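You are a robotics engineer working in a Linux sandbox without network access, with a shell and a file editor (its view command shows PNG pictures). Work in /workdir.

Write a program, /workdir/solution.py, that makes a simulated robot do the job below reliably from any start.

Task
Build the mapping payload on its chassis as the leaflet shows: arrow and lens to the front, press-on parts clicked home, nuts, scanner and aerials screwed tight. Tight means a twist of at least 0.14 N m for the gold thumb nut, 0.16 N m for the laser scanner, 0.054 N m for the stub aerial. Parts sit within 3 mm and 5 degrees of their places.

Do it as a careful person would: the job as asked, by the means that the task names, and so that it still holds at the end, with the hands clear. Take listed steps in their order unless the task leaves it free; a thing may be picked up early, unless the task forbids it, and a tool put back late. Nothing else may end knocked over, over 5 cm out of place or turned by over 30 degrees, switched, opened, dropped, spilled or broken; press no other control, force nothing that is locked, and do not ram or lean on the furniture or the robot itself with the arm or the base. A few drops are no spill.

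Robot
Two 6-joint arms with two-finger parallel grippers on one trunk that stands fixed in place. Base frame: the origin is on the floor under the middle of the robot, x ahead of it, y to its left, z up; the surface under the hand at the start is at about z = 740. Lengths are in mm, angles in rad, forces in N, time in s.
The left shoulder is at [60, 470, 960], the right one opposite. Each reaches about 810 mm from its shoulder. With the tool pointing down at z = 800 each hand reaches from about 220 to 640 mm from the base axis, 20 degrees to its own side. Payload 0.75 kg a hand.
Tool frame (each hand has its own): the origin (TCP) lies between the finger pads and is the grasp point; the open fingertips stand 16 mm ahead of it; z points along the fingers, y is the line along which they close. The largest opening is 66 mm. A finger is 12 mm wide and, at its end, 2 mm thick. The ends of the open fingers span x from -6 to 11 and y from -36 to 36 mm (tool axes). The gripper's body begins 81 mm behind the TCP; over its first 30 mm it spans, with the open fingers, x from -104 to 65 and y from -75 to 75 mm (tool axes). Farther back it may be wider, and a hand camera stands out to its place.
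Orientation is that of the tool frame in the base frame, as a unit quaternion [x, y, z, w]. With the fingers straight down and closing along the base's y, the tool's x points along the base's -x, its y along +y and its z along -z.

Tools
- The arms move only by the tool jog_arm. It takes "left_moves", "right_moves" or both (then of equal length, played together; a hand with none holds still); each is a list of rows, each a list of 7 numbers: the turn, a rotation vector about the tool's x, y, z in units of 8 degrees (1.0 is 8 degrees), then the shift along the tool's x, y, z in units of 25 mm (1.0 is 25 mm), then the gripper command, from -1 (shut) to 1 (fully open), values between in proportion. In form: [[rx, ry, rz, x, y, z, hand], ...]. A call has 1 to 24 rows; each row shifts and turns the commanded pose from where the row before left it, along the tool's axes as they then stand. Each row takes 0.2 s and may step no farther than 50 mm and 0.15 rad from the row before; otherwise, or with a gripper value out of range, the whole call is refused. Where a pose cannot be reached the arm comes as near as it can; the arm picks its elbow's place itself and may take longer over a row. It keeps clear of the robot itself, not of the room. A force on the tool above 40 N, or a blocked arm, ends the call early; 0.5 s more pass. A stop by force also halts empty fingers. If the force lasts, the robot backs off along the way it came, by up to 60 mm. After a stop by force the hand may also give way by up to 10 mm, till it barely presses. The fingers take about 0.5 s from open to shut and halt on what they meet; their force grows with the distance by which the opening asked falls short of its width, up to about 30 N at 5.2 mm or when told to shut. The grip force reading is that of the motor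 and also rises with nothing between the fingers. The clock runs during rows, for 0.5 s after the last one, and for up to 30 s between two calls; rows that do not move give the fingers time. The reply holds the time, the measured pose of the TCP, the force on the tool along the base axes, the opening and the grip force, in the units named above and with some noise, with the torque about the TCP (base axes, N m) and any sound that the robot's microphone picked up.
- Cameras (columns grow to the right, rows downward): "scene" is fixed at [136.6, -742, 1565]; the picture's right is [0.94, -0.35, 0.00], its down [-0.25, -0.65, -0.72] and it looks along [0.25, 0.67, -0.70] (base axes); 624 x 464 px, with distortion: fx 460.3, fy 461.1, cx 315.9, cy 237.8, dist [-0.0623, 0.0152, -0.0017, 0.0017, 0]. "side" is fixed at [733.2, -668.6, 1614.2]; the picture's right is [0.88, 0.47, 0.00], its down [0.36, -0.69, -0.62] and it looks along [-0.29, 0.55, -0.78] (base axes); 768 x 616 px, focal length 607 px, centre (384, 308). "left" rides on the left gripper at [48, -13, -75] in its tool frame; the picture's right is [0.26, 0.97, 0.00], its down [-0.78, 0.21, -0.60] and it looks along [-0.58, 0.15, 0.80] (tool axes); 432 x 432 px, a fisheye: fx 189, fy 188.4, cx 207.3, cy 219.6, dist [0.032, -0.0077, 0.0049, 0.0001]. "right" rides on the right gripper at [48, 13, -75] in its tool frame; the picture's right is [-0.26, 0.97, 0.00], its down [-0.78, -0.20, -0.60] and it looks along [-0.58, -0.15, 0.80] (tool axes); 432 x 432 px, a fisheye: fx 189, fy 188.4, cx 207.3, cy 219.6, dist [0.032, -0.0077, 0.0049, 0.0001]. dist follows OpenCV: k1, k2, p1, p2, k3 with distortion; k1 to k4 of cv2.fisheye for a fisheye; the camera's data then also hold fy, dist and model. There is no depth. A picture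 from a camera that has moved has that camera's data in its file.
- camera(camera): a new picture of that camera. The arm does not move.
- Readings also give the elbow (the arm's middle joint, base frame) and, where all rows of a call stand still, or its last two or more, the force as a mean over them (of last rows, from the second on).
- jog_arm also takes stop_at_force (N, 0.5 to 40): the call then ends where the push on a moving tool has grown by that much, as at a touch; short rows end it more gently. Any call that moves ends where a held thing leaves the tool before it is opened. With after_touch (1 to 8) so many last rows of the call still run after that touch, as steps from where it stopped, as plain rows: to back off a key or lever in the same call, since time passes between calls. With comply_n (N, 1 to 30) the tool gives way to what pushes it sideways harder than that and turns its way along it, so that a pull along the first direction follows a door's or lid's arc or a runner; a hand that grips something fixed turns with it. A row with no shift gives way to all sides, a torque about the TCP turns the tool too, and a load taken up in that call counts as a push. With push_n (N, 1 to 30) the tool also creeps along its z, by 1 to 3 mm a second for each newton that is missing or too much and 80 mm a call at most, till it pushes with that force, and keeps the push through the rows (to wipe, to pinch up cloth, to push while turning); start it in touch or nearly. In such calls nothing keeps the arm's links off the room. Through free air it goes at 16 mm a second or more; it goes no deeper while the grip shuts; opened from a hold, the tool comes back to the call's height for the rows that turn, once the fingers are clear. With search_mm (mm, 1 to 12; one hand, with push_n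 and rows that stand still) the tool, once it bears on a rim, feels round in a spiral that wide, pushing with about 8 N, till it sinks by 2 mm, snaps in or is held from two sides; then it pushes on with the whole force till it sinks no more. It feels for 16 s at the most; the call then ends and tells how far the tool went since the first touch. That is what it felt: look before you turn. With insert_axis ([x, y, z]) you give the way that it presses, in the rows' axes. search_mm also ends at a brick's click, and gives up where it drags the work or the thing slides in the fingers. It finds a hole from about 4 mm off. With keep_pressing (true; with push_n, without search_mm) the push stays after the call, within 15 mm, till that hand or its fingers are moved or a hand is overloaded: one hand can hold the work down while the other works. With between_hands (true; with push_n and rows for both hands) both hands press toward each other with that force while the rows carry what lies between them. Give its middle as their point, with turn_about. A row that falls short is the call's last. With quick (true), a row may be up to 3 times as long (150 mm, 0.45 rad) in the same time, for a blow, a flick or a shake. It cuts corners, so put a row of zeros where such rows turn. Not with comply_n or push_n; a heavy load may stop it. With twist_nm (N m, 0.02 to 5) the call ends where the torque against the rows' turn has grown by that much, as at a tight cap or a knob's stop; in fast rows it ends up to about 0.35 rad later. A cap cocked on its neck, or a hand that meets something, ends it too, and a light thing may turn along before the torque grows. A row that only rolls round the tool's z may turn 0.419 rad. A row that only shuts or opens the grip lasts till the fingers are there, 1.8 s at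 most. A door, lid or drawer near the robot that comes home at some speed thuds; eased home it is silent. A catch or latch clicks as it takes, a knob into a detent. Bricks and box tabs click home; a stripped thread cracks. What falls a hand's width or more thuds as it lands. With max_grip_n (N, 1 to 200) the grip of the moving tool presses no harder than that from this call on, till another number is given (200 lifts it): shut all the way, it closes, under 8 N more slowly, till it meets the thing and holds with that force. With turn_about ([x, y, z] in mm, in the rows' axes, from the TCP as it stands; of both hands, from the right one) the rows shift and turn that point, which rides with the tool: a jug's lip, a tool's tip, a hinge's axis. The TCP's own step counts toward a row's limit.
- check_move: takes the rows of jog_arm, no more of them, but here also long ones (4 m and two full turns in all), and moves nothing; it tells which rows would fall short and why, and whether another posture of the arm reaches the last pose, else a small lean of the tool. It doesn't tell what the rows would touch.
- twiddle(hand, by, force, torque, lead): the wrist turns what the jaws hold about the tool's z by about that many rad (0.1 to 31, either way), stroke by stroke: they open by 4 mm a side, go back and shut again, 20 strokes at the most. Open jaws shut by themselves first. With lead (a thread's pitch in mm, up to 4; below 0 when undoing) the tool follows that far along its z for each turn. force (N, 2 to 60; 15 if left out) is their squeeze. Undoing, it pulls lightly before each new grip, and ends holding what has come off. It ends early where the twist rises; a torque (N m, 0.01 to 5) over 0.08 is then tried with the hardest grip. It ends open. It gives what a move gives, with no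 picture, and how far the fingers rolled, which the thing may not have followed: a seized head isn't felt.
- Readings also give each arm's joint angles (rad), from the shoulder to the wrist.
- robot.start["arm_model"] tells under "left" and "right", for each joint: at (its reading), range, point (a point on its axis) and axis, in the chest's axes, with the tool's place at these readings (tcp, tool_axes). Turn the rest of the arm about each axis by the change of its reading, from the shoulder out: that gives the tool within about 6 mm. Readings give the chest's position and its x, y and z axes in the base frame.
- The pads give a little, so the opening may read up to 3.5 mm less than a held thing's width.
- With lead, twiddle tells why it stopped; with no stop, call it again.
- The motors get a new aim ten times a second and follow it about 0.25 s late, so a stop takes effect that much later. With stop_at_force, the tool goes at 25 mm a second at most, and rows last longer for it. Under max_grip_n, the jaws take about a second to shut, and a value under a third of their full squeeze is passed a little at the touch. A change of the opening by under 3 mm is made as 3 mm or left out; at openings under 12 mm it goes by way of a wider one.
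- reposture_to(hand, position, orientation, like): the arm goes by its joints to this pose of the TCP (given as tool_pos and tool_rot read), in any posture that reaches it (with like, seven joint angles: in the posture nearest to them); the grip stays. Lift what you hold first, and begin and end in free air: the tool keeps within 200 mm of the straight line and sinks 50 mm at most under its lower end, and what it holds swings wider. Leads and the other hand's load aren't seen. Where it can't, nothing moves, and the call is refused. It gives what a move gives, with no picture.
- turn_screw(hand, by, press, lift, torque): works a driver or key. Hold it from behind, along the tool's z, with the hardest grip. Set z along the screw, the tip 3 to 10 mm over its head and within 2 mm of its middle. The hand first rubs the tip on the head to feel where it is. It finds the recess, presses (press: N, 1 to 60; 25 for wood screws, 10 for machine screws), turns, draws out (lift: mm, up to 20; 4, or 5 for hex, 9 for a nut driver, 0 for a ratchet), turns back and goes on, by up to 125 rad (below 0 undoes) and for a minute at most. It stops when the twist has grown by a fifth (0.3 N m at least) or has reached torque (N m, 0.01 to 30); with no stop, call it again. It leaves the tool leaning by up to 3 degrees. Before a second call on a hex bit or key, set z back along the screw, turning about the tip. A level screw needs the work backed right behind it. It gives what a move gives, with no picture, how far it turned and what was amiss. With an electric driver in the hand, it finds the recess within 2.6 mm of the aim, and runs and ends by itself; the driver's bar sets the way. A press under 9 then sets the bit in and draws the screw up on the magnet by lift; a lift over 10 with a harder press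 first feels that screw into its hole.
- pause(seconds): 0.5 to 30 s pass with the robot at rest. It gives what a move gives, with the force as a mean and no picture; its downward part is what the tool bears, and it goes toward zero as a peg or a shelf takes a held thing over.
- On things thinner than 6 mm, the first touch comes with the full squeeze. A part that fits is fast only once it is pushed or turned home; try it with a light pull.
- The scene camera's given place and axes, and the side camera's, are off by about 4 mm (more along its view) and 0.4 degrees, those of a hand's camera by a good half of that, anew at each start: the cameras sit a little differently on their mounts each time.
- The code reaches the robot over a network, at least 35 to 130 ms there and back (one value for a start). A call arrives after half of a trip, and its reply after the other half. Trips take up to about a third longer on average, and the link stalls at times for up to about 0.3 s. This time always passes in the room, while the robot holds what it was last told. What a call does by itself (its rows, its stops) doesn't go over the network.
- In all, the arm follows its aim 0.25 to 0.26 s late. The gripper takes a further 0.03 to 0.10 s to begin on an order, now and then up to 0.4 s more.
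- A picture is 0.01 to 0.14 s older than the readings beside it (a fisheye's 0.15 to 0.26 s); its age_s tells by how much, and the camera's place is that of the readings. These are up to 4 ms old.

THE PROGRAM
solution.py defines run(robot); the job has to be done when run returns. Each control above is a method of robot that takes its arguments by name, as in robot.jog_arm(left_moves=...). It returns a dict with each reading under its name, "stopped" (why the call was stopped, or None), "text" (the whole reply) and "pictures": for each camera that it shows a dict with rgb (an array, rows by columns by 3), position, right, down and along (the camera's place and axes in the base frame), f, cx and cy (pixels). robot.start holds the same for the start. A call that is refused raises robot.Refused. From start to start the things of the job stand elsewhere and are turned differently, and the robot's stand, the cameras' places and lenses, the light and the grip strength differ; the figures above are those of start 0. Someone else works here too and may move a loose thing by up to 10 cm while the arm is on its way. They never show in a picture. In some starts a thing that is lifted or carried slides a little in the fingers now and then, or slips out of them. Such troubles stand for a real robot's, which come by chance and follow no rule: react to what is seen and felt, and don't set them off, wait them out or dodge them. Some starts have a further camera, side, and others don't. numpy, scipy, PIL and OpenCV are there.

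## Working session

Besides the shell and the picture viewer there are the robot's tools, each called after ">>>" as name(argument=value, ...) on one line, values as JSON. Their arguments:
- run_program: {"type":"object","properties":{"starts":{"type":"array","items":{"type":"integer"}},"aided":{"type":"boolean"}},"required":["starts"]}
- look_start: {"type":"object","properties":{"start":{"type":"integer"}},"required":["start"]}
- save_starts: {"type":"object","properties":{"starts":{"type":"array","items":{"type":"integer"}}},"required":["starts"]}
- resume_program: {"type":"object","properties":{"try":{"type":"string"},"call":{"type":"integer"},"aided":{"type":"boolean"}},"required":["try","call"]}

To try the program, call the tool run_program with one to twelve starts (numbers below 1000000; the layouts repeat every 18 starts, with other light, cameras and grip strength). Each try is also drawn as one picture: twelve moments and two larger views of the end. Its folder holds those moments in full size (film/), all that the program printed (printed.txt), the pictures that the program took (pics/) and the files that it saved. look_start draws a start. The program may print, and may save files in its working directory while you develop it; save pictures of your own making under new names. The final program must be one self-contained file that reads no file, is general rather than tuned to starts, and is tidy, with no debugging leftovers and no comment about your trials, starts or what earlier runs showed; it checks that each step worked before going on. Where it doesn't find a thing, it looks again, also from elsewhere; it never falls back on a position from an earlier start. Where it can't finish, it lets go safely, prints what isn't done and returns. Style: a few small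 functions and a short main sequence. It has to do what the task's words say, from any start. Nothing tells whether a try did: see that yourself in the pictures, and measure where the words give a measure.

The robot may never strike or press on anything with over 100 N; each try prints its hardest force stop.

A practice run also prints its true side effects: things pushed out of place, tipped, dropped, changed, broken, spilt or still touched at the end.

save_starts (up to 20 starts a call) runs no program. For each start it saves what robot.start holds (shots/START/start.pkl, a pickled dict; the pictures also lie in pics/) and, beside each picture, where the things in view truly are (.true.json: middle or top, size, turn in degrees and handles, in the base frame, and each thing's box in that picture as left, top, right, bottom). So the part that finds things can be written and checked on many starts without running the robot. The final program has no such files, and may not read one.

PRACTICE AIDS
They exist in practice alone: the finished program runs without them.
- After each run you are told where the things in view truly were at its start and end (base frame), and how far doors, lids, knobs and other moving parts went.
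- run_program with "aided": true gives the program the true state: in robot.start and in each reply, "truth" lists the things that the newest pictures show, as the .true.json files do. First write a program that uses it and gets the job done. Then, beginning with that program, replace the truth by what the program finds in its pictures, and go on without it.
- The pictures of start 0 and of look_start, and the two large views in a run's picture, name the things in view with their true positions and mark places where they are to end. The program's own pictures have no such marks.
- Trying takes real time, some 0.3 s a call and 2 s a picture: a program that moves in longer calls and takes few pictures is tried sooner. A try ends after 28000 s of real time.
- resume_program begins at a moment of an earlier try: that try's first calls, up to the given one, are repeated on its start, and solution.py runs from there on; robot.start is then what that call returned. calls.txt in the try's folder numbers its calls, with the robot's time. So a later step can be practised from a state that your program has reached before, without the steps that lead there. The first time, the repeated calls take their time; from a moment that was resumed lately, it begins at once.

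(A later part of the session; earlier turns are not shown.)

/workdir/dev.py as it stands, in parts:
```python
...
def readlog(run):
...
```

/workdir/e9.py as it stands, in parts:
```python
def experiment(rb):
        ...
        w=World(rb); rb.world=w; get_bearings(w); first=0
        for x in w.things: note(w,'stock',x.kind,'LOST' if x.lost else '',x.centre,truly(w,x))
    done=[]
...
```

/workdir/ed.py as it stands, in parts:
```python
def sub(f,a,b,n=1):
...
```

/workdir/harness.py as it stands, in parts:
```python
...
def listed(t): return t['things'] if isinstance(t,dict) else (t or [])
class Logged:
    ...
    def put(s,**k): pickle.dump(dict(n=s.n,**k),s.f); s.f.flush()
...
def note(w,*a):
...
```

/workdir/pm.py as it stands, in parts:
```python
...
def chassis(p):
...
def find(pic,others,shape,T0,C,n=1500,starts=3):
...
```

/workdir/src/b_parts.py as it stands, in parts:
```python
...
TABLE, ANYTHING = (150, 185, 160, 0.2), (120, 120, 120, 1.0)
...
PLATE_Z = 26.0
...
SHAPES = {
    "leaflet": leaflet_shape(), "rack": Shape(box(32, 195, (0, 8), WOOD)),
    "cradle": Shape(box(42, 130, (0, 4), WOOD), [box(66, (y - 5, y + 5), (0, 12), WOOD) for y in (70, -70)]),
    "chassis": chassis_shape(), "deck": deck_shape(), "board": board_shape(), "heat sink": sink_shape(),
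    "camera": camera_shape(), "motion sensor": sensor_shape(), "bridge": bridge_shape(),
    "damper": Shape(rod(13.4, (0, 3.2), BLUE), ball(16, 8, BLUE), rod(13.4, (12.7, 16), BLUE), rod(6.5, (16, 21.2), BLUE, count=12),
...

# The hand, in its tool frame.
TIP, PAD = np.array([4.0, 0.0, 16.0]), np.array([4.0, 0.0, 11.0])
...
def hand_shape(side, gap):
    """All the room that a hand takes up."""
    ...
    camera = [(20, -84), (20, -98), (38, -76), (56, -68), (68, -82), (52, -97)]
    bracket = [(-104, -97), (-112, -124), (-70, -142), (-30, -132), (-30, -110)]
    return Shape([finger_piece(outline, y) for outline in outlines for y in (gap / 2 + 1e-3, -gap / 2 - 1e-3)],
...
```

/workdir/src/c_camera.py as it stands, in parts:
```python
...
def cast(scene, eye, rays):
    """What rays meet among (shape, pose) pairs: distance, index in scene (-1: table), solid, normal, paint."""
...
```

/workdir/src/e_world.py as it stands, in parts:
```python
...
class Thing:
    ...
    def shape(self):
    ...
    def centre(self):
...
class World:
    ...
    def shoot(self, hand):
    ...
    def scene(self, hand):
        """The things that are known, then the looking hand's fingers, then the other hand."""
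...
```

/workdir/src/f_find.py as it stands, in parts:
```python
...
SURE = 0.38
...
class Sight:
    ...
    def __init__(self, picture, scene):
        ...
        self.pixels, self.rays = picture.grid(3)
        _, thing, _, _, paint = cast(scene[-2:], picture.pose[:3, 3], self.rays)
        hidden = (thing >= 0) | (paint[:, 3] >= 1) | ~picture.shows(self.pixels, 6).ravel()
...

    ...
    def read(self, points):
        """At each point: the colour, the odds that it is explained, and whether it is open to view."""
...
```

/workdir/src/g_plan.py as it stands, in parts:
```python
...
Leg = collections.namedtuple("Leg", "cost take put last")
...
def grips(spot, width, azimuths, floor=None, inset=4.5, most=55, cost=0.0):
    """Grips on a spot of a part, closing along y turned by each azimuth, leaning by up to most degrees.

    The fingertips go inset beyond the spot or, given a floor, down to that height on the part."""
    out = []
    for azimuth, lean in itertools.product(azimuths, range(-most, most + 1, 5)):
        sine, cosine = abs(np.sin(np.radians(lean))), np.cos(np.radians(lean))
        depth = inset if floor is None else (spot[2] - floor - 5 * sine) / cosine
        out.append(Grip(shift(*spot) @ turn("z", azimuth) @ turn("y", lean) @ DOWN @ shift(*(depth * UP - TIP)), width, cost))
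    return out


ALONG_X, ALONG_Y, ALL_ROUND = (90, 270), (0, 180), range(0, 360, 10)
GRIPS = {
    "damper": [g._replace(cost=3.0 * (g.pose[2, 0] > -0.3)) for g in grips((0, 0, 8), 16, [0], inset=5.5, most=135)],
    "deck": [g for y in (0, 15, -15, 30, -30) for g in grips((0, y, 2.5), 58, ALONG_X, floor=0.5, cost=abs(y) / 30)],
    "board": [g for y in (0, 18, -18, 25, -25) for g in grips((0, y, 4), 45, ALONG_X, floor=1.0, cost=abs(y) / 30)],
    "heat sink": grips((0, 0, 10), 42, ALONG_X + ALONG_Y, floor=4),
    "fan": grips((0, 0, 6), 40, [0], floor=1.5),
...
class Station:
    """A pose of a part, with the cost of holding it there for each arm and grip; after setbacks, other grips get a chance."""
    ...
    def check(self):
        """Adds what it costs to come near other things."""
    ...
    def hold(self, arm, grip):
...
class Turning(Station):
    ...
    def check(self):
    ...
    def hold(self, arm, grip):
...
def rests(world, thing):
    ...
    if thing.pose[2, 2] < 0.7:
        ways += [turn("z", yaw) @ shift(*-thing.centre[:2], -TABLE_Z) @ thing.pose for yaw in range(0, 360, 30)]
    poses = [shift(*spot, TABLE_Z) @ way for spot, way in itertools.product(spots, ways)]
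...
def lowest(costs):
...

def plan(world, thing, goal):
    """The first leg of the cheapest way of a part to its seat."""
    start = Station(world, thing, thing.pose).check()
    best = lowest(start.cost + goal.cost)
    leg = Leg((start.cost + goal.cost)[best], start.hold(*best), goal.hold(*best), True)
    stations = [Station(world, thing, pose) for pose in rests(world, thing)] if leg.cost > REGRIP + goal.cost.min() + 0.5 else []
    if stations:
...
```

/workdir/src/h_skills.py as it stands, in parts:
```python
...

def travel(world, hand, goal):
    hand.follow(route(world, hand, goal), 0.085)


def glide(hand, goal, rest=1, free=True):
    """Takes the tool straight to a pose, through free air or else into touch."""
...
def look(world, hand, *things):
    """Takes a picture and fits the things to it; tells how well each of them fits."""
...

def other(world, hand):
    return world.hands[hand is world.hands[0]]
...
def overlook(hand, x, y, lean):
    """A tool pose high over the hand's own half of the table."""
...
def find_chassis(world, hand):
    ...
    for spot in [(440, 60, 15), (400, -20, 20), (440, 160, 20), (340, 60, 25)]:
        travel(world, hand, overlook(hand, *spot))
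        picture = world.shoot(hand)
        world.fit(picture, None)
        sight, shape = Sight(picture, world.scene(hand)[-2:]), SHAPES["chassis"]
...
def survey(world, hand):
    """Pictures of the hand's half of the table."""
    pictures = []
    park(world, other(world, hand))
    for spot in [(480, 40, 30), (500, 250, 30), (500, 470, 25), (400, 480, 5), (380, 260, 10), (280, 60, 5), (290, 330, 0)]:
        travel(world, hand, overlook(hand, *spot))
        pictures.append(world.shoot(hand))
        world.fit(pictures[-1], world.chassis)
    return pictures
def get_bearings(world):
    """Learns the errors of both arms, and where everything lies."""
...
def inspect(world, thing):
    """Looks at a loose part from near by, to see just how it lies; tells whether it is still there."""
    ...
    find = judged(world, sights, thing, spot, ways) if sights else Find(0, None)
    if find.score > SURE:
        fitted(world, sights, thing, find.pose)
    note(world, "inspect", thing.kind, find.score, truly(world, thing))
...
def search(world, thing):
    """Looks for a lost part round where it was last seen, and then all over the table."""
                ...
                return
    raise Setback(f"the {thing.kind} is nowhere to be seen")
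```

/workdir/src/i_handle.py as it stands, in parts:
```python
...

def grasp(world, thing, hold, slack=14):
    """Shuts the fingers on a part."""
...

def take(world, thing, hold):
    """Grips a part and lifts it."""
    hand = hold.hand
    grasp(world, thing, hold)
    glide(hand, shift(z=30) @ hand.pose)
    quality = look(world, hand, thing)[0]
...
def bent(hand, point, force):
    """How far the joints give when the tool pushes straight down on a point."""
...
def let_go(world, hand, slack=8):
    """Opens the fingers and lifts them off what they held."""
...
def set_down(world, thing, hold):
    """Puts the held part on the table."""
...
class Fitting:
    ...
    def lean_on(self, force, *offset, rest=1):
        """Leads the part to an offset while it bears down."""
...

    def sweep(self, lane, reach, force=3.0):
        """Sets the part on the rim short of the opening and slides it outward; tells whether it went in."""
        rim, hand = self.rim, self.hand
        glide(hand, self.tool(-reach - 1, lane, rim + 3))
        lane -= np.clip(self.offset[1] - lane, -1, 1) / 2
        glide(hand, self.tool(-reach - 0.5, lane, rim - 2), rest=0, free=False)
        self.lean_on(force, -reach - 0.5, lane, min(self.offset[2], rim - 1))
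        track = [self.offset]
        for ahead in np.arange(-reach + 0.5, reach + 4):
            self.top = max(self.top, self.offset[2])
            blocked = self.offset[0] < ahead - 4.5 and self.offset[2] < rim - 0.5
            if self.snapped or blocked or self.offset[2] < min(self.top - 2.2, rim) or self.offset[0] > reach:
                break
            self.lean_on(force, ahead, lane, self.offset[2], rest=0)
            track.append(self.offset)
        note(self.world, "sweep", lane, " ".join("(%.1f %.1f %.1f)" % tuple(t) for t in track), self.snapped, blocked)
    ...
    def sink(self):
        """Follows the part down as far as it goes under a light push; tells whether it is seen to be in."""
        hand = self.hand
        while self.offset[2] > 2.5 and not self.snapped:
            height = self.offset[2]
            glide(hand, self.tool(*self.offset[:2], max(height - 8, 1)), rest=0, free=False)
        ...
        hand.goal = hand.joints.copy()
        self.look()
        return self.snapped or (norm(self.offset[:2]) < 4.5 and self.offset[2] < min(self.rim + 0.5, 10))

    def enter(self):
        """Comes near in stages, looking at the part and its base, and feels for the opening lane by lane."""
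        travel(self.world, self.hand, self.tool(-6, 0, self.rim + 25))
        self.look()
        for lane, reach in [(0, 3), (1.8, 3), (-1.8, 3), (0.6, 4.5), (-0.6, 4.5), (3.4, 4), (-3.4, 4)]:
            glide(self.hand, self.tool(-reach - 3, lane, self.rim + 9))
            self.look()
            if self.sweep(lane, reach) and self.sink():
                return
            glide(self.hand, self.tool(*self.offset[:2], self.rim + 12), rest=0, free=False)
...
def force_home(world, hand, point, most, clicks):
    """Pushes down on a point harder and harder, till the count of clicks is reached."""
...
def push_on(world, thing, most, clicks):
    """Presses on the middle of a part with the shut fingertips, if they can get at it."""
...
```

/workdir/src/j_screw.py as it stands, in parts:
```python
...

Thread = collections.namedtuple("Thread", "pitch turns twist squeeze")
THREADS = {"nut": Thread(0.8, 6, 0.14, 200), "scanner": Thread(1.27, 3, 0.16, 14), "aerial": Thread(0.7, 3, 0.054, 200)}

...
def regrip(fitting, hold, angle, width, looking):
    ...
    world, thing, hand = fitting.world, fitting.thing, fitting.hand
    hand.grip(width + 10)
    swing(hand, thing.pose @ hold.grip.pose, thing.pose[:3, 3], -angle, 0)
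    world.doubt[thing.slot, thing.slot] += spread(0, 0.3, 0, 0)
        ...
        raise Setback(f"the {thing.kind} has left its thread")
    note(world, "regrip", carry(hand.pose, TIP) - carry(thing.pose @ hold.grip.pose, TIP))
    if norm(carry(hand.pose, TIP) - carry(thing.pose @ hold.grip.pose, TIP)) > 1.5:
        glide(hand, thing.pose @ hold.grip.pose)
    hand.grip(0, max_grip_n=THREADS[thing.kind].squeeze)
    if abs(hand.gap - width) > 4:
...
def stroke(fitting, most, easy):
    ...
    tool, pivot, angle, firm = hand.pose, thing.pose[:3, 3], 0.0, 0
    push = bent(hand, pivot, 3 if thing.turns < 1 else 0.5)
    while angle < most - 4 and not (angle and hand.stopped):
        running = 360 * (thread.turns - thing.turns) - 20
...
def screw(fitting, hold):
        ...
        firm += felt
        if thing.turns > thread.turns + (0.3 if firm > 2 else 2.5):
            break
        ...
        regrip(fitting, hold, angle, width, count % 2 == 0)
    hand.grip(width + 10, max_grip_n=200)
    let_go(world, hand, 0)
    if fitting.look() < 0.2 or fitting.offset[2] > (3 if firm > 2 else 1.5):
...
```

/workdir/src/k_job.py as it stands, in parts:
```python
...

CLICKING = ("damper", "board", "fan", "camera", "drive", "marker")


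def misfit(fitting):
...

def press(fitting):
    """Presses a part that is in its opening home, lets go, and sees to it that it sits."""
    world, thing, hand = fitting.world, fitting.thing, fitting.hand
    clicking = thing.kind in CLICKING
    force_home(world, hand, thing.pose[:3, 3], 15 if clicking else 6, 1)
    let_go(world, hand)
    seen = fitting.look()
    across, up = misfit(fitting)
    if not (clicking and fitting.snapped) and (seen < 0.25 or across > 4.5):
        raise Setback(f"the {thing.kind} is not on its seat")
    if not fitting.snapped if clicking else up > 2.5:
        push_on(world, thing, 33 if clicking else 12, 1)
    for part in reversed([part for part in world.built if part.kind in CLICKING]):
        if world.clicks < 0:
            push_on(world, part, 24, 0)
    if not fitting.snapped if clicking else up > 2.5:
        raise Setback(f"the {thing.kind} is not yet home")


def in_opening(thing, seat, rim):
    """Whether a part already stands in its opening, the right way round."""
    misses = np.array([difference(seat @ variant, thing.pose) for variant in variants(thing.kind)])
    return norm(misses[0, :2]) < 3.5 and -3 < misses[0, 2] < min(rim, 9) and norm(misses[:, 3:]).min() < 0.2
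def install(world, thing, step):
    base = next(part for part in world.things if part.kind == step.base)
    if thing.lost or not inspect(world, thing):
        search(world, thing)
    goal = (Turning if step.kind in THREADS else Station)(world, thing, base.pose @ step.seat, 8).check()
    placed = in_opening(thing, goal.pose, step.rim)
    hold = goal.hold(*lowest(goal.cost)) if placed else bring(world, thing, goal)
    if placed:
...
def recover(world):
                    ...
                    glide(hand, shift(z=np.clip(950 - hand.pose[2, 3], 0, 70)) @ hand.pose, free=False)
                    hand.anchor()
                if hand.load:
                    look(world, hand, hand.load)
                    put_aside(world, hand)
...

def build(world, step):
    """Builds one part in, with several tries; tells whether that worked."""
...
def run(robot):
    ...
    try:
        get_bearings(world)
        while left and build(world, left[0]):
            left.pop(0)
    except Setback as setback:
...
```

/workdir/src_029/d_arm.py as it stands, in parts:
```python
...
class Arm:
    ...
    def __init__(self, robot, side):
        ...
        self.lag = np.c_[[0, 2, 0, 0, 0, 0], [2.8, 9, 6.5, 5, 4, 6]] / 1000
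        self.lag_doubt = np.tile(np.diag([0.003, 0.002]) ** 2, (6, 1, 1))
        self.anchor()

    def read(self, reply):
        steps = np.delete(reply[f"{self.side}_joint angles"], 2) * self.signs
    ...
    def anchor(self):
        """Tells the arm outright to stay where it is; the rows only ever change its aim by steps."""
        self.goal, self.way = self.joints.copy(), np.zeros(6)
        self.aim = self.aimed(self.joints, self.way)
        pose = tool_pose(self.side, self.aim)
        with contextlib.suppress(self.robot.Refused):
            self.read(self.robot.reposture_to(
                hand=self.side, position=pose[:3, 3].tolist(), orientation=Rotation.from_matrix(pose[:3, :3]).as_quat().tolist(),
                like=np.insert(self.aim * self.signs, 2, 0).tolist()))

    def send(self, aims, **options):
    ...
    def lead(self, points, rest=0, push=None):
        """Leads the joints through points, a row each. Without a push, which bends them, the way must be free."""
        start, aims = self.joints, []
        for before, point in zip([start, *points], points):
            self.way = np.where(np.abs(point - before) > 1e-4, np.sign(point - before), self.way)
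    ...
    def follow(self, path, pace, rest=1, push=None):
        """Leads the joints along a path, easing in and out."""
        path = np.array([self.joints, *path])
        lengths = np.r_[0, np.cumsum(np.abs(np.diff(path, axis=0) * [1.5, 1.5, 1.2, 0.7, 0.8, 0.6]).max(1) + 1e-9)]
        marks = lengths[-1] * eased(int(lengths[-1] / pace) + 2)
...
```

View /workdir/v/m.png

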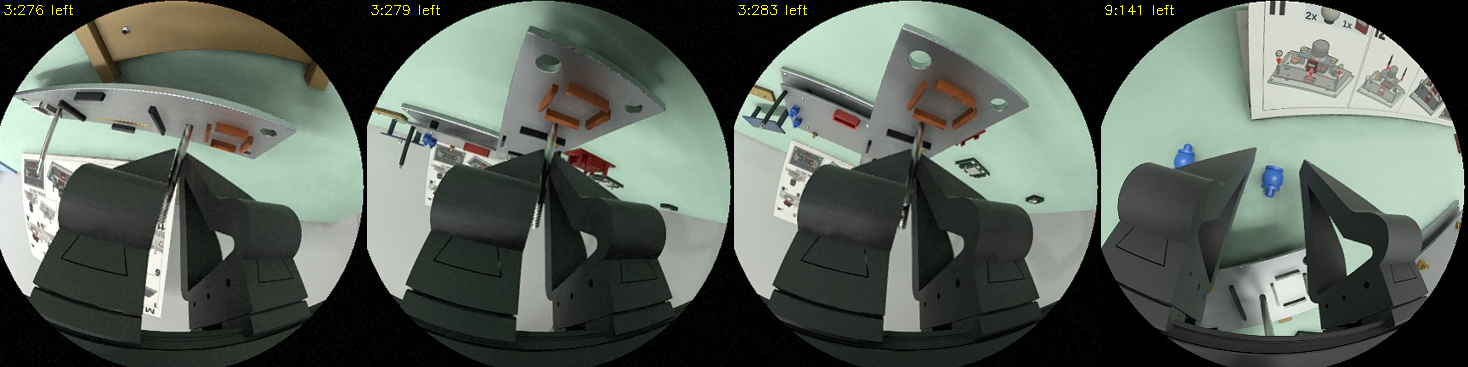

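```bash
cd /workdir && cat > t13.py <<'EOF'
from dev import *
log=readlog('033_start9')
r=[r for r in log if r['what']=='fit' and r['n']==141][0]
tool=r['tool']; print(tool.round(2))
for k,p in r['things']:
    P=carry(inverse(tool)@p,SHAPES[k].skin); d=hand_shape('left',30).distance(P); i=d.argmin()
    if d[i]<40: print(k,carry(p,SHAPES[k].centre),'dist',d[i],'at tool',P[i],'base',carry(tool,P[i]), np.degrees(heading(p[:3,1])))
print([ (t['name'],t['centre'],t['yaw'],t['tilt'],t['foot_top_z']) for t in listed([x for x in log if x['what']=='camera' and x['n']==141][0]['reply']['truth']) if 'deck' in t['name']])
EOF
python3 t13.py; cat src/e_world.py | sed -n 1,135p
```

```text
[[  0.68  -0.42   0.61 691.65]
 [ -0.31  -0.91  -0.28 245.86]
 [  0.67   0.    -0.74 777.59]
 [  0.     0.     0.     1.  ]]
deck [604.3  330.75 783.88] dist 16.738312097166315 at tool [-45.04  11.62 -90.36] base [601.61 274.83 814.78] 5148.893428266779
damper [693.2  244.25 748.33] dist 10.041150127503396 at tool [-8.12 -3.91 25.7 ] base [703.36 244.7  753.02] -6604.512910452982
[('sensor deck', [605.0, 333.0, 783.0], -90.0, 0, [752.0, 815.0])]
# ----------------------------------------------------------------------------
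# What the robot believes: one Kalman filter over the arms' errors and all poses
# ----------------------------------------------------------------------------

OFFSETS, GIVE, STRAY, CAMERA = slice(0, 6), slice(6, 12), slice(12, 18), slice(18, 24)
STRAY_SPREAD = np.array([0.001, 0.0012, 0.0015, 0.003, 0.003, 0.003])
ARM_SPREAD = np.r_[[0.015, 0.015, 0.02, 0.04, 0.035, 0.04], [0, 0.001, 0.002, 0.008, 0.008, 0], STRAY_SPREAD, [2.2] * 3, [0.004] * 3]
CHANCE = np.random.default_rng(1).normal(size=(1500, 6))


def spread(across, height, tilt, yaw):
    """The covariance of a pose from its errors in mm and degrees."""
    return np.diag([across, across, height, *np.radians([tilt, tilt, yaw])]) ** 2


def both(rotation):
    return np.kron(np.eye(2), rotation[:3, :3])


def lever(arm):
    """Carries a small motion from one point of a body to another, arm away."""
    out = np.eye(6)
    out[:3, 3:] = np.cross(np.eye(3), arm).T
    return out


class Thing:
    """Something on the table, or in a hand; then its place is kept in the tool frame."""

    def __init__(self, kind, slot):
        self.kind, self.place, self.slot = kind, shift(400, 0, TABLE_Z), slot
        self.holder, self.lost, self.setbacks, self.turns = None, True, 0, 0.0

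    @property
    def shape(self):
        return squashed_damper(max(round(self.holder.gap), 9)) if self.holder and self.kind == "damper" else SHAPES[self.kind]

    @property
    def pose(self):
        return self.holder.pose @ self.place if self.holder else self.place

    @property
    def centre(self):
        return carry(self.pose, self.shape.centre)


class Hand(Arm):
    """An arm with what the pictures have shown of its errors."""

    def __init__(self, robot, side, slot):
        self.slot, self.errors, self.load = slot, np.zeros(24), None
        super().__init__(robot, side)
        self.seen_at = self.joints.copy()

    def error(self, joints):
        return self.errors[OFFSETS] + self.errors[GIVE] * weight_torques(self.side, joints) + self.errors[STRAY]

    def read(self, reply):
        super().read(reply)
        self.known = None

    def send(self, aims, **options):
        gap = self.gap
        super().send(aims, **options)
        if self.load and self.gap < min(1.5, gap / 2):
            thing = self.load
            thing.place, thing.holder, thing.lost, self.load = thing.pose, None, True, None
            raise Setback(f"the {thing.kind} slipped out of the fingers")

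    @property
    def true_joints(self):
        return self.joints + self.error(self.joints)

    @property
    def pose(self):
        if self.known is None:
            self.known = tool_pose(self.side, self.true_joints)
        return self.known

    def joints_for(self, pose):
        joints = solve(self.side, pose)
        return joints - self.error(joints)


def located(picture, scene, index, doubt):
    """Fits a thing of the scene to the picture within its doubt: pose, quality, and the weighted edge equations."""
    shape, guess = scene[index]
    edges = Edges(picture, scene, index, 120)
    if len(edges.points) < 10:
        return guess, 0.0, None, None
    points, _, normals, gain = edges.placed(guess)
    slope = np.c_[gain, np.cross(points - guess[:3, 3], gain)]
    blur = np.sqrt(((slope @ doubt) * slope).sum(1).mean())
    starts = [guess]
    if blur > 2:
        steps = CHANCE[:int(min(40 * blur ** 2, 1500))] @ np.linalg.cholesky(doubt).T
        moved = points[:, None] + steps[:, :3] + np.cross(steps[:, 3:], (points - guess[:3, 3])[:, None])
        pixels = picture.project(moved)
        rises = sum(picture.colours(pixels, image) * normals[:, None, k:k + 1] for k, image in enumerate(picture.slopes))
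        starts += [nudged(guess, steps[k]) for k in np.argsort(-edges.likeness(rises).mean(0))[:3]]
    fits = [settled(picture, scene, index, start, doubt, blur > 1) for start in starts]
    return max(fits, key=lambda fit: fit[1])


def settled(picture, scene, index, pose, doubt, wide):
    shape, guess = scene[index]
    pull, scene = np.linalg.inv(doubt), list(scene)
    for reach, widths in [(6, (3, 2, 1.4)), (3, (1.4, 1, 0.7)), (2, (0.7, 0.6))][0 if wide else 1:]:
        scene[index] = shape, pose
        edges = Edges(picture, scene, index, int(np.clip(6 * shape.radius, 150, 450)))
        if len(edges.points) < 10:
            return pose, 0.0, None, None
        points, pixels, normals, gain = edges.placed(pose)
        places, weights = edges.search(pixels, normals, reach)
        slope, step = np.c_[gain, np.cross(points - pose[:3, 3], gain)], np.zeros(6)
        for width in np.repeat(widths, 2):
            offsets, trust = matched(places, weights, slope @ step, width)
            weight = trust / (width ** 2 + (0.25 * norm(gain)) ** 2) / 3
            firm = (slope.T * weight) @ slope
            step = np.linalg.solve(firm + pull, (slope.T * weight) @ offsets + pull @ difference(pose, guess))
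        pose = nudged(pose, step)
    return pose, trust.mean(), firm, (slope.T * weight) @ (offsets - slope @ step)


class World:
    def __init__(self, robot):
        self.robot, self.things, self.built, self.table = robot, [], [], None
        self.hands = [Hand(robot, side, slice(24 * i, 24 * i + 24)) for i, side in enumerate(SHOULDER)]
        self.doubt = np.diag(np.tile(ARM_SPREAD, 2) ** 2 + 1e-14)
        self.chassis, self.whims = self.add("chassis"), np.random.default_rng(2)

    def add(self, kind):
        """A further thing, which has yet to be found."""
        self.things.append(Thing(kind, slice(len(self.doubt), len(self.doubt) + 6)))
        self.doubt = np.pad(self.doubt, (0, 6))
```

```bash
cd /workdir && sed -n 135,290p src/e_world.py; cat ed.py
```

```text
        self.doubt = np.pad(self.doubt, (0, 6))
        return self.things[-1]

    def reset(self, thing, pose, doubt, holder=None):
        """Starts anew with a thing at this pose in the base frame, on its own or held."""
        frame = inverse(holder.pose) if holder else np.eye(4)
        thing.place, thing.holder, thing.lost = frame @ pose, holder, False
        self.doubt[thing.slot], self.doubt[:, thing.slot] = 0, 0
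        self.doubt[thing.slot, thing.slot] = both(frame) @ doubt @ both(frame).T

    def attach(self, thing, base, seat, doubt):
        """Fixes a thing at its seat on another, so that what is seen of one tells of both."""
        self.reset(thing, base.pose @ seat, doubt)
        link = lever(thing.pose[:3, 3] - base.pose[:3, 3])
        shared = link @ self.doubt[base.slot]
        self.doubt[thing.slot] += shared
        self.doubt[:, thing.slot] += shared.T
        self.doubt[thing.slot, thing.slot] += shared[:, base.slot] @ link.T

    def loosen(self, thing, slide, swivel):
        """Allows for a held part having slid (mm) and swivelled (degrees) between the pads."""
        link = lever(thing.place[:3, 3] - PAD)
        self.doubt[thing.slot, thing.slot] += link @ np.diag([slide, 0.1 * slide, slide, *np.radians(swivel * np.array([0.25, 1, 0.25]))]) ** 2 @ link.T

    def between(self, thing, base):
        """The covariance of a thing's pose as against another's."""
        slope = self.thing_slope(thing) - lever(thing.pose[:3, 3] - base.pose[:3, 3]) @ self.thing_slope(base)
        return slope @ self.doubt @ slope.T

    def hand_slope(self, hand, point):
        """How a point that rides on a hand moves with the filter's state."""
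        slope = np.zeros((6, len(self.doubt)))
        joints = jacobian(hand.side, hand.true_joints, point)
        slope[:, hand.slot][:, :18] = np.c_[joints, joints * weight_torques(hand.side, hand.joints), joints]
        return slope

    def thing_slope(self, thing):
        slope = self.hand_slope(thing.holder, thing.pose[:3, 3]) if thing.holder else np.zeros((6, len(self.doubt)))
        slope[:, thing.slot] = both(thing.holder.pose) if thing.holder else np.eye(6)
        return slope

    def camera_slope(self, hand, point):
        slope = self.hand_slope(hand, point)
        slope[:, hand.slot][:, CAMERA] = lever(point - self.camera_pose(hand)[:3, 3]) @ both(hand.pose)
        return slope

    @staticmethod
    def camera_pose(hand):
        return hand.pose @ nudged(MOUNT[hand.side], hand.errors[CAMERA])

    def forget_stray(self):
        """The play in the joints is drawn anew as they move."""
        for hand in self.hands:
            kept = np.exp(-np.abs(hand.joints - hand.seen_at).max() / 0.3 - 0.01)
            slots = np.arange(len(self.doubt))[hand.slot][STRAY]
            self.doubt[slots] *= kept
            self.doubt[:, slots] *= kept
            self.doubt[slots, slots] += (1 - kept ** 2) * STRAY_SPREAD ** 2
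            hand.errors[STRAY] *= kept
            hand.seen_at, hand.known = hand.joints.copy(), None

    def shoot(self, hand):
        reply = self.robot.camera(camera=hand.side)
        picture = Picture(reply["pictures"][hand.side])
        hand.listen(reply)
        hand.joints = solve(hand.side, picture.pose @ inverse(MOUNT[hand.side]))
        self.forget_stray()
        picture.hand, picture.pose = hand, self.camera_pose(hand)
        picture.balance(self.scene(hand))
        picture.moment = [(each.joints.copy(), each.gap) for each in self.hands]
        return picture

    @contextlib.contextmanager
    def recalled(self, picture):
        """For a while, the hands are thought to be where they were when a picture was taken."""
        def place(moment):
            for hand, (joints, gap) in zip(self.hands, moment):
                hand.joints, hand.gap = joints, gap
            self.forget_stray()

        now = [(hand.joints, hand.gap) for hand in self.hands]
        place(picture.moment)
        picture.pose = self.camera_pose(picture.hand)
        yield
        place(now)

    @property
    def clicks(self):
        """The parts that have snapped home since the step began, less those that popped out."""
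        return sum(hand.clicks for hand in self.hands)

    @property
    def known(self):
        return [thing for thing in self.things if not thing.lost]

    def scene(self, hand):
        """The things that are known, then the looking hand's fingers, then the other hand."""
        other = self.hands[hand is self.hands[0]]
        return ([(thing.shape, thing.pose) for thing in self.known]
                + [(fingers_shape(round(hand.gap * 2) / 2), hand.pose), (hand_shape(other.side, round(other.gap)), other.pose)])

    def fit(self, picture, thing, start=None, learn=True):
        """Finds a thing (None: the fingers) near where it is believed to be, or near start, and learns from it. Returns the quality."""
        hand, scene = picture.hand, self.scene(picture.hand)
        picture.pose = self.camera_pose(hand)
        index = self.known.index(thing) if thing else len(scene) - 2
        shape, pose = scene[index]
        slope = (self.thing_slope(thing) if thing else self.hand_slope(hand, pose[:3, 3])) - self.camera_slope(hand, pose[:3, 3])
        sight = carry(pose, shape.centre) - picture.pose[:3, 3]
        floor = spread(0.12, 0.12, 9 / shape.radius, 7 / shape.radius)
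        floor[:3, :3] += np.outer(sight, sight) * ((0.1 + 0.001 * norm(sight)) / shape.radius) ** 2
        if start is None:
            found = located(picture, scene, index, slope @ self.doubt @ slope.T + floor)
        else:
            scene[index] = shape, start
            found = located(picture, scene, index, spread(7, 7, 2.5, 3))
        fitted, quality, firm, rest = found
        if not learn or quality < (0.18 if thing and thing.holder else 0.3):
            return quality
        sizes, axes = np.linalg.eigh(firm + 1e-6 * np.eye(6))
        root = (axes * np.sqrt(sizes)).T
        self.update(root @ slope, root @ difference(pose, fitted) + axes.T @ rest / np.sqrt(sizes), np.eye(6) + root @ floor @ root.T)
        return quality

    def fit_load(self, picture, thing):
        """Fits a held part, far from its last place in the fingers if it suits the picture better there."""
        self.loosen(thing, 0.8, 2)
        kept, near = self.doubt.copy(), self.fit(picture, thing, learn=False)
        self.loosen(thing, 4, 12)
        far = self.fit(picture, thing, learn=False)
        note(self, "load", near, far)
        if far < near + 0.06:
            self.doubt = kept
        return self.fit(picture, thing)

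    def update(self, slope, miss, noise):
        """A Kalman step; a measure far from what was expected counts for less."""
        expected = slope @ self.doubt @ slope.T
        self.surprise = miss @ np.linalg.solve(expected + noise, miss)
        gain = np.linalg.solve(expected + noise * max(1, self.surprise / 12), slope @ self.doubt).T
        change = gain @ miss
        self.doubt -= gain @ slope @ self.doubt
        self.doubt = (self.doubt + self.doubt.T) / 2
        for hand in self.hands:
            hand.errors += change[hand.slot]
            hand.known = None
        for thing in self.things:
            thing.place = nudged(thing.place, change[thing.slot])


def sub(f,a,b,n=1):
    p='/workdir/src/'+f+'.py'; t=open(p).read(); assert t.count(a)>=1 and (n==0 or t.count(a)==n),(f,t.count(a),a[:60]); open(p,'w').write(t.replace(a,b))
```

```bash
cd /workdir && rm -rf src_033 && cp -r src src_033 && cat > p1.py <<'EOF'
from ed import sub
# --- arm
sub('d_arm','''        self.lag_doubt = np.tile(np.diag([0.003, 0.002]) ** 2, (6, 1, 1))
        self.anchor()
''','''        self.lag_doubt = np.tile(np.diag([0.003, 0.002]) ** 2, (6, 1, 1))
        self.aim = self.joints.copy()
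        self.anchor()
''')
sub('d_arm','''        """Tells the arm outright to stay where it is; the rows only ever change its aim by steps."""
        self.goal, self.way = self.joints.copy(), np.zeros(6)
        self.aim = self.aimed(self.joints, self.way)
        pose = tool_pose(self.side, self.aim)
''','''        """Tells the arm outright to stay where it is; the rows only change its aim by steps, whose errors add up."""
        self.goal, self.way = self.joints.copy(), np.zeros(6)
        aim = self.aimed(self.joints, self.way)
        pose = tool_pose(self.side, aim)
''')
sub('d_arm','''                like=np.insert(self.aim * self.signs, 2, 0).tolist()))
''','''                like=np.insert(aim * self.signs, 2, 0).tolist()))
            self.aim = aim
''')
sub('d_arm','''        """Leads the joints through points, a row each. Without a push, which bends them, the way must be free."""
        start, aims = self.joints, []
        for before, point in zip([start, *points], points):''','''        """Leads the joints on through points, a row each. Without a push, which bends them, the way must be free."""
        start, aims = self.joints, []
        for before, point in zip([self.goal, *points], points):''')
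sub('d_arm','''        path = np.array([self.joints, *path])
''','''        self.goal, path = self.joints, np.array([self.joints, *path])
''')
sub('h_skills','''def travel(world, hand, goal):
''','''def travel(world, hand, goal):
    hand.anchor()
''')
# --- hand hull, platform
sub('b_parts','bracket = [(-104, -97), (-112, -124), (-70, -142), (-30, -132), (-30, -110)]','bracket = [(-104, -95), (-112, -124), (-70, -142), (-24, -132), (-24, -83)]')
sub('b_parts','''# The hand, in its tool frame.''','''# The robot's own stand, which hides the near edge of the table.
STAND = Shape(box((-200, 186), 1400, (700, 836), ANYTHING)), np.eye(4)

# The hand, in its tool frame.''')
sub('f_find','cast(scene[-2:], picture.pose[:3, 3], self.rays)','cast(scene[-2:] + [STAND], picture.pose[:3, 3], self.rays)')
# --- looking
sub('h_skills','''def other(world, hand):''','''def picture_from(world, hand, pose):
    """Takes a picture from a tool pose, with empty fingers out of the way."""
    travel(world, hand, pose)
    if hand.opening < 50 and not hand.load:
        hand.grip(66)
    return world.shoot(hand)


def other(world, hand):''')
sub('h_skills','''        travel(world, hand, overlook(hand, *spot))
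        picture = world.shoot(hand)
''','''        picture = picture_from(world, hand, overlook(hand, *spot))
''')
sub('h_skills','''        travel(world, hand, overlook(hand, *spot))
        pictures.append(world.shoot(hand))
''','''        pictures.append(picture_from(world, hand, overlook(hand, *spot)))
''')
sub('h_skills','''    pictures = []
    for pose in poses:
        travel(world, hand, pose)
        pictures.append(world.shoot(hand))
    return pictures
''','''    return [picture_from(world, hand, pose) for pose in poses]
''')
sub('h_skills','    if find.score > SURE:\n','    if find.score > (0.62 if thing.kind == "marker" else SURE):\n')
# --- planning
sub('g_plan','''        ways += [turn("z", yaw) @ shift(*-thing.centre[:2], -TABLE_Z) @ thing.pose for yaw in range(0, 360, 30)]''',
'''        lying = shift(*-thing.centre[:2], -carry(thing.pose, thing.shape.points)[:, 2].min()) @ thing.pose
        ways += [turn("z", yaw) @ lying for yaw in range(0, 360, 30)]''')
sub('g_plan','''    out = []
    for azimuth in ALL_ROUND:
        points = carry(turn("z", -azimuth) @ thing.pose, thing.shape.points)
        low, high = points.min(0), points.max(0)
        floors = {low[2] + 1.5: 0, high[2] - 7: 0.4, high[2] - 5: 1.5}
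        for floor, offset in itertools.product(floors, (0, 0.2, -0.2)) if high[1] - low[1] < 57 else ():
            spot = np.r_[(low + high)[:2] / 2, floor + 3] + [offset * (high[0] - low[0]), 0, 0]
            out += grips(carry(turn("z", azimuth), spot), high[1] - low[1], [azimuth], floor, cost=3 * abs(offset) + floors[floor])
''','''    out, azimuths = [], np.array(ALL_ROUND) + heading(thing.pose[:3, np.abs(thing.pose[2, :3]).argmin()])
    outlines = np.array([carry(turn("z", -azimuth) @ thing.pose, thing.shape.points) for azimuth in azimuths])
    widths = np.ptp(outlines[..., 1], axis=1)
    askew = widths - np.min([np.roll(widths, k) for k in range(-4, 5)], axis=0)
    for azimuth, low, high, excess in zip(azimuths, outlines.min(1), outlines.max(1), askew):
        floors = {low[2] + 1.5: 0, high[2] - 7: 0.4, high[2] - 5: 1.5}
        for floor, offset in itertools.product(floors, (0, 0.2, -0.2)) if high[1] - low[1] < 57 else ():
            spot = np.r_[(low + high)[:2] / 2, floor + 3] + [offset * (high[0] - low[0]), 0, 0]
            out += grips(carry(turn("z", azimuth), spot), high[1] - low[1], [azimuth], floor, cost=3 * abs(offset) + floors[floor] + excess / 4)
''')
sub('g_plan','''def plan(world, thing, goal):
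    """The first leg of the cheapest way of a part to its seat."""
    start = Station(world, thing, thing.pose).check()
    best = lowest(start.cost + goal.cost)
    leg = Leg((start.cost + goal.cost)[best], start.hold(*best), goal.hold(*best), True)
''','''def plan(world, thing, goal, direct=True):
    """The first leg of the cheapest way of a part to its seat; unless it may be direct, that leg ends on the table."""
    start = Station(world, thing, thing.pose).check()
    best = lowest(start.cost + goal.cost)
    leg = Leg((start.cost + goal.cost)[best] if direct else np.inf, start.hold(*best), goal.hold(*best), True)
''')
# --- handling
sub('i_handle','''def take(world, thing, hold):
    """Grips a part and lifts it."""
    hand = hold.hand
    grasp(world, thing, hold)
''','''def way_out(world, thing):
    """The shortest level shift that gets a part out from under the plate of the chassis."""
    points = carry(inverse(world.chassis.pose) @ thing.pose, thing.shape.skin)
    points = points[points[:, 2] < PLATE_Z - 3, :2]
    shifts = (far * np.array(way) for far in range(0, 90, 5) for way in ((1, 0), (-1, 0), (0, 1), (0, -1)))
    return next((step for step in shifts if not (np.abs(points + step) < (74, 128)).all(1).any()), np.zeros(2))


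def take(world, thing, hold):
    """Grips a part and lifts it."""
    hand, aside = hold.hand, way_out(world, thing)
    grasp(world, thing, hold)
    if aside.any():
        glide(hand, shift(*aside, 2) @ hand.pose, free=False)
''')
sub('i_handle','''    def sweep(self, lane, reach, force=3.0):
        """Sets the part on the rim short of the opening and slides it outward; tells whether it went in."""
        rim, hand = self.rim, self.hand
        glide(hand, self.tool(-reach - 1, lane, rim + 3))
        lane -= np.clip(self.offset[1] - lane, -1, 1) / 2
        glide(hand, self.tool(-reach - 0.5, lane, rim - 2), rest=0, free=False)
        self.lean_on(force, -reach - 0.5, lane, min(self.offset[2], rim - 1))
        track = [self.offset]
        for ahead in np.arange(-reach + 0.5, reach + 4):
            self.top = max(self.top, self.offset[2])
            blocked = self.offset[0] < ahead - 4.5 and self.offset[2] < rim - 0.5
            if self.snapped or blocked or self.offset[2] < min(self.top - 2.2, rim) or self.offset[0] > reach:
                break
            self.lean_on(force, ahead, lane, self.offset[2], rest=0)
''','''    def land(self, *spot):
        """Sets the part on the rim, anew if it comes down wide of the spot; returns the offset it was aimed at."""
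        aim = np.array(spot)
        for left in (2, 1, 0):
            glide(self.hand, self.tool(aim[0] - 0.5, aim[1], self.rim + 3))
            aim[1] -= np.clip(self.offset[1] - spot[1], -1, 1) / 2
            glide(self.hand, self.tool(*aim, self.rim - 2), rest=0, free=False)
            self.lean_on(3, *aim, min(self.offset[2], self.rim - 1))
            miss = self.offset[:2] - spot
            note(self.world, "land", miss, self.offset[2] - self.rim)
            if not left or self.snapped or (miss[0] > -1.5 and (abs(miss[1]) < 1.5 or self.offset[2] < self.rim - 1.5)):
                return aim
            aim -= 0.6 * miss.clip(-3, 3)

    def sweep(self, lane, reach):
        """Sets the part on the rim short of the opening and slides it outward; tells whether it went in."""
        rim, (first, lane) = self.rim, self.land(-reach - 0.5, lane)
        track = [self.offset]
        for ahead in first + np.arange(1, 2 * reach + 4.5):
            self.top = max(self.top, self.offset[2])
            blocked = self.offset[0] < ahead - 4.5 and self.offset[2] < rim - 0.5
            if self.snapped or blocked or self.offset[2] < min(self.top - 2.2, rim) or self.offset[0] > reach:
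                break
            self.lean_on(3, ahead, lane, self.offset[2], rest=0)
''')
sub('i_handle','''        while self.offset[2] > 2.5 and not self.snapped:
''','''        while self.offset[2] > 2.5 and norm(self.offset[:2]) < 6 and not self.snapped:
''')
sub('i_handle','''        self.look()
        return self.snapped or (norm(self.offset[:2]) < 4.5 and self.offset[2] < min(self.rim + 0.5, 10))
''','''        self.look()
        return self.snapped or (norm(self.offset[:2]) < 4.5 and self.offset[2] < min(self.rim + 0.5, 10))

    def jiggle(self):
        """Moves a loose-fitting part about under a light push till all its pins are in; tells whether they are."""
        for spot in [self.offset[:2], (0, 0), (1.5, 0), (0, 1.5), (-1.5, 0), (0, -1.5), (3, 0), (0, 3), (-3, 0), (0, -3), (0, 0)]:
            self.lean_on(5, *spot, max(self.offset[2] - 1.5, 0))
            note(self.world, "jiggle", self.offset, self.hand.force)
            if self.offset[2] < 1.5:
                break
        return self.offset[2] < 2.2
''')
sub('i_handle','''        for lane, reach in [(0, 3), (1.8, 3), (-1.8, 3), (0.6, 4.5), (-0.6, 4.5), (3.4, 4), (-3.4, 4)]:
''','''        lanes = np.array([(0, 3), (1.8, 3), (-1.8, 3), (0.6, 4.5), (-0.6, 4.5), (3.4, 4), (-3.4, 4)])
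        for lane, reach in lanes * (0.7 if self.thing.kind == "marker" else 1):
''')
sub('i_handle','''            if self.sweep(lane, reach) and self.sink():
''','''            if self.sweep(lane, reach) and self.sink() and (self.thing.kind not in LOOSE_FITS or self.jiggle()):
''')
sub('i_handle','''def grasp(world, thing, hold, slack=14):''','''LOOSE_FITS = ("deck", "heat sink", "motion sensor", "bridge")
CLICKING = ("damper", "board", "fan", "camera", "drive", "marker")


def grasp(world, thing, hold, slack=14):''')
# --- screwing
sub('j_screw','''Thread = collections.namedtuple("Thread", "pitch turns twist squeeze")
THREADS = {"nut": Thread(0.8, 6, 0.14, 200), "scanner": Thread(1.27, 3, 0.16, 14), "aerial": Thread(0.7, 3, 0.054, 200)}''',
'''Thread = collections.namedtuple("Thread", "pitch turns beyond twist squeeze")
THREADS = {"nut": Thread(0.8, 6, 0.3, 0.14, 200), "scanner": Thread(1.27, 3, 0.12, 0.16, 14), "aerial": Thread(0.7, 3, 0.3, 0.054, 200)}''')
sub('j_screw','''    hand.grip(width + 10)
    swing(''','''    hand.anchor()
    hand.grip(width + 10)
    swing(''')
sub('j_screw','''    note(world, "regrip", carry(hand.pose, TIP) - carry(thing.pose @ hold.grip.pose, TIP))
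    if norm(carry(hand.pose, TIP) - carry(thing.pose @ hold.grip.pose, TIP)) > 1.5:
        glide(hand, thing.pose @ hold.grip.pose)
''','''    for slack in (1.5, 2.5, 2.5, 3.5):
        note(world, "regrip", carry(hand.pose, TIP) - carry(thing.pose @ hold.grip.pose, TIP))
        if norm(carry(hand.pose, TIP) - carry(thing.pose @ hold.grip.pose, TIP)) < slack:
            break
        glide(hand, thing.pose @ hold.grip.pose)
    else:
        raise Setback(f"the fingers do not get round the {thing.kind}")
''')
sub('j_screw','''    push = bent(hand, pivot, 3 if thing.turns < 1 else 0.5)
''','''    hand.goal, push = hand.joints, bent(hand, pivot, 3 if thing.turns < 1 else 2)
''')
sub('j_screw','(0.3 if firm > 2 else 2.5)','(thread.beyond if firm > 2 else 2.5)')
sub('j_screw','''    hand.grip(width + 10, max_grip_n=200)
''','''    hand.anchor()
    hand.grip(width + 10, max_grip_n=200)
''')
# --- job
sub('k_job','''
CLICKING = ("damper", "board", "fan", "camera", "drive", "marker")
''','')
t=open('src/k_job.py').read(); a=t.index('def press('); b=t.index('def in_opening(')
t=t[:a]+'''def press(fitting):
    """Presses a part that is in its opening home, lets go, and sees to it that it sits."""
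    world, thing, hand = fitting.world, fitting.thing, fitting.hand
    clicking, rolling = thing.kind in CLICKING, thing.kind == "marker"
    force_home(world, hand, thing.pose[:3, 3], 24 if rolling else 15 * clicking, 1)
    if rolling and not fitting.snapped:
        raise Setback(f"the {thing.kind} does not click")
    let_go(world, hand)
    seen = fitting.look()
    across, up = misfit(fitting)
    if not (clicking and fitting.snapped) and (seen < 0.25 or across > 4.5 or (up > 6 and not clicking)):
        raise Setback(f"the {thing.kind} is not on its seat")
    if clicking and not fitting.snapped:
        push_on(world, thing, 33, 1)
    for part in reversed([part for part in world.built if part.kind in CLICKING]):
        if world.clicks < 0:
            push_on(world, part, 24, 0)
    if clicking and not fitting.snapped:
        raise Setback(f"the {thing.kind} is not yet home")


'''+t[b:]; open('src/k_job.py','w').write(t)
sub('k_job','''    if thing.lost or not inspect(world, thing):
        search(world, thing)
''','''    locate(world, thing)
''')
sub('k_job','''    placed = in_opening(thing, goal.pose, step.rim)
''','''    placed = step.kind not in LOOSE_FITS and in_opening(thing, goal.pose, step.rim)
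''')
sub('h_skills','''    raise Setback(f"the {thing.kind} is nowhere to be seen")''','''    raise Setback(f"the {thing.kind} is nowhere to be seen")


def locate(world, thing):
    if thing.lost or not inspect(world, thing):
        search(world, thing)''')
sub('k_job','''                    hand.anchor()
''','')
sub('k_job','''def build(world, step):''','''def seat_on_chassis(kind):
    step = next(step for step in JOB if step.kind == kind)
    return step.seat if step.base == "chassis" else seat_on_chassis(step.base) @ step.seat


def hemmed_in(world, thing):
    """Whether a low part lies behind the chassis, where the hands will not get at it past the payload."""
    x, y, z = carry(inverse(world.chassis.pose), thing.centre)
    return not thing.lost and thing.kind in GRIPS and thing.kind != "damper" and x > 70 and abs(y) < 150 and z < 20


def make_room(world):
    """Brings the parts that would get hemmed in to open spots of the table."""
    for thing in world.things * 2:
        try:
            if hemmed_in(world, thing):
                locate(world, thing)
                leg = plan(world, thing, Station(world, thing, world.chassis.pose @ seat_on_chassis(thing.kind), 8), direct=False)
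                note(world, "PLAN room", thing.kind, leg.cost, leg.take.hand.side, (leg.take.part @ leg.take.grip.pose)[:3, 2], leg.put.part[:3, 3])
                if np.isfinite(leg.cost):
                    take(world, thing, leg.take)
                    set_down(world, thing, leg.put)
        except Setback as setback:
            note(world, "SETBACK", setback)
            thing.setbacks += 1
            recover(world)


def build(world, step):''')
sub('k_job','''        get_bearings(world)
''','''        get_bearings(world)
        make_room(world)
''')
EOF
python3 p1.py && sed -i "s/        for x in w.things: note(w,'stock',x.kind,'LOST' if x.lost else '',x.centre,truly(w,x))/&\n        make_room(w)/" e9.py && python3 build.py e9.py && sed -n '/^def recover/,/^def seat_on/p' src/k_job.py; cat sv2.py | head -40; cat pl.py
```

```text
2374 lines
def recover(world):
    """Frees both hands: what they hold goes back on the table."""
    for hand in world.hands:
        for _ in range(3):
            with contextlib.suppress(Setback):
                if not hand.load and hand.opening == 0 and hand.gap > 1.5:
                    hand.grip(hand.gap + 12, max_grip_n=200)
                if not parked(hand):
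                    glide(hand, shift(z=np.clip(950 - hand.pose[2, 3], 0, 70)) @ hand.pose, free=False)
                if hand.load:
                    look(world, hand, hand.load)
                    put_aside(world, hand)
                break


def seat_on_chassis(kind):
from dev import *
from t3 import truth_of
from sv import ortho, raw_pose
class R: pass
def surveyed(run):
    run=sorted(glob.glob('/workdir/runs/%s'%run))[0]; log=readlog(run); cams={r['n']:r['reply']['pictures'] for r in log if r['what']=='camera'}
    if os.path.exists(run+'/ck_survey.pkl'):
        w,ex=load(R(),run+'/ck_survey.pkl'); lst=ex['pics']
    else:
        w,ex=load(R(),run+'/ck_step0.pkl'); n0=pickle.load(open(run+'/log.pkl','rb')) and [r['n'] for r in log if r['what']=='note' and 'CHECKPOINT step0' in r['text']][0]
        w.things=[w.chassis]; w.doubt=w.doubt[:54,:54].copy(); w.table=None; lst=[]
        for h in w.hands:
            for n in [n for n in cams if n<=n0 and h.side in cams[n]][-7:]:
                j=solve(h.side,Picture(cams[n][h.side]).pose@inverse(MOUNT[h.side]))
                lst.append((h.side,[(j,66) if x is h else (x.joints_for(PARKING[x.side]),66) for x in w.hands],n))
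    pics=[]
    for side,moment,n in lst:
        h=[h for h in w.hands if h.side==side][0]; p=Picture(cams[n][side]); p.hand=h; p.moment=moment; p.shot=n; j=moment[w.hands.index(h)][0]
        p.tool=tool_pose(side,j+h.error(j)-h.errors[STRAY]); p.pose=p.tool@nudged(MOUNT[side],h.errors[CAMERA]); pics.append(p)
        with w.recalled(p): p.balance(w.scene(h))
    return w,pics
MARK={11:[(324,-157),(634,-204)],13:[(623,-80),(370,-558)],16:[(281,-182),(399,-30)],17:[(418,-33),(308,-368)],0:[(316,-276),(369,-225)],1:[(297,-103),(626,-228)],2:[(330,-86),(318,-495)],3:[(462,-185),(477,45)],4:[(360,-155),(288,-203)],6:[(476,-443),(601,-79)],7:[(264,-170),(336,-352)],12:[(662,-156),(645,-76)],14:[(443,-230),(437,-186)],15:[(572,-120),(576,-409)],5:[(568,29),(564,-318)],10:[(698,-331),(610,-390)],8:[(600,20),(276,-32)],9:[(384,32),(303,-114)]}
def judge(w,truth):
    out=[]
    for x in w.things:
        c=[T for k,T in truth if k==x.kind]; sh=x.shape; bad='LOST' if x.lost else ''
        if c:
            T=min(c,key=lambda T:norm(carry(T,sh.centre)-x.centre)); d=x.centre-carry(T,sh.centre); yaw=wrapped(np.degrees(difference(T,x.pose)[5]),SYMMETRY.get(x.kind,360) or (360 if x.kind=='damper' else 1))
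            if norm(d)>14 or abs(wrapped(yaw,180))>12: bad+='!!%s%.0f'%(d.round().astype(int),yaw)
        if x.kind=='leaflet': bad+=str(x.pose[:2,3].round().astype(int))+'%.0f'%heading(x.pose[:3,0])
        if bad: out.append(x.kind[:4]+' '+bad)
    return '; '.join(out)
def drawn(w,pics):
    im,_=ortho(w,pics,step=1.8); px=lambda P:np.c_[(680-P[:,1])/1.8,(880-P[:,0])/1.8].astype(np.int32)
    for x in w.known:
        h=cv2.convexHull(px(carry(x.pose,x.shape.points))); cv2.polylines(im,[h],True,(0,0,255)); cv2.putText(im,x.kind[:3],tuple(int(v) for v in h[0,0]),0,.35,(255,0,0))
    return im
if __name__=='__main__':
  for run in sys.argv[1:]:
    w,pics=surveyed(run); t0=time.time(); s=int(run.split('start')[1]); truth=[truth_pose(t) for t in truth_of(s%18)]
"""offline planning through the whole job on surveyed worlds: pl.py run..."""
from sv2 import *
def lean(T): return np.degrees(np.arccos(-T[2,2]))
def stocked(run):
    f='v/w_%s.pkl'%run
    if not os.path.exists(f):
        w,pics=surveyed(run); take_stock(w,pics); w.robot=None
        class P(pickle.Pickler):
            def persistent_id(s,o):
                if isinstance(o,R): return ('robot',)
                if isinstance(o,Shape): return ('shape','nut')
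                if isinstance(o,type) and o.__name__ in('World','Hand','Thing'): return ('class',o.__name__)
        with open(f,'wb') as g: P(g).dump((0,w,{}))
    return load(R(),f)[0]
if __name__=='__main__':
  for run in sys.argv[1:]:
    w=stocked(run); t0=time.time(); out=[]
    for st in JOB:
        base=next(p for p in w.things if p.kind==st.base); seat=base.pose@st.seat
        x=min([p for p in w.things if p.kind==st.kind and p not in w.built],key=lambda p:norm(p.centre-seat[:3,3]))
        g=(Turning if st.kind in THREADS else Station)(w,x,seat,8).check(); txt=''
        for _ in range(5):
            leg=plan(w,x,g); txt+='%s%.0f>%.0f '%(leg.take.hand.side[0],lean(leg.take.part@leg.take.grip.pose),lean(leg.put.part@leg.put.grip.pose))
            if _==0: cost=leg.cost
            if leg.last or not np.isfinite(leg.cost): break
            x.place=leg.put.part
        if cost>float(os.environ.get('C',8.5)): out.append('%s(%.0f,%.0f) %s=%.0f'%(st.kind[:4],*x.pose[:2,3],txt if np.isfinite(cost) else '',cost))
        x.place=seat; w.built.append(x)
    print('L%d'%(int(run.split('start')[1])%18),'%.0fs'%(time.time()-t0),'; '.join(out),flush=True)
```

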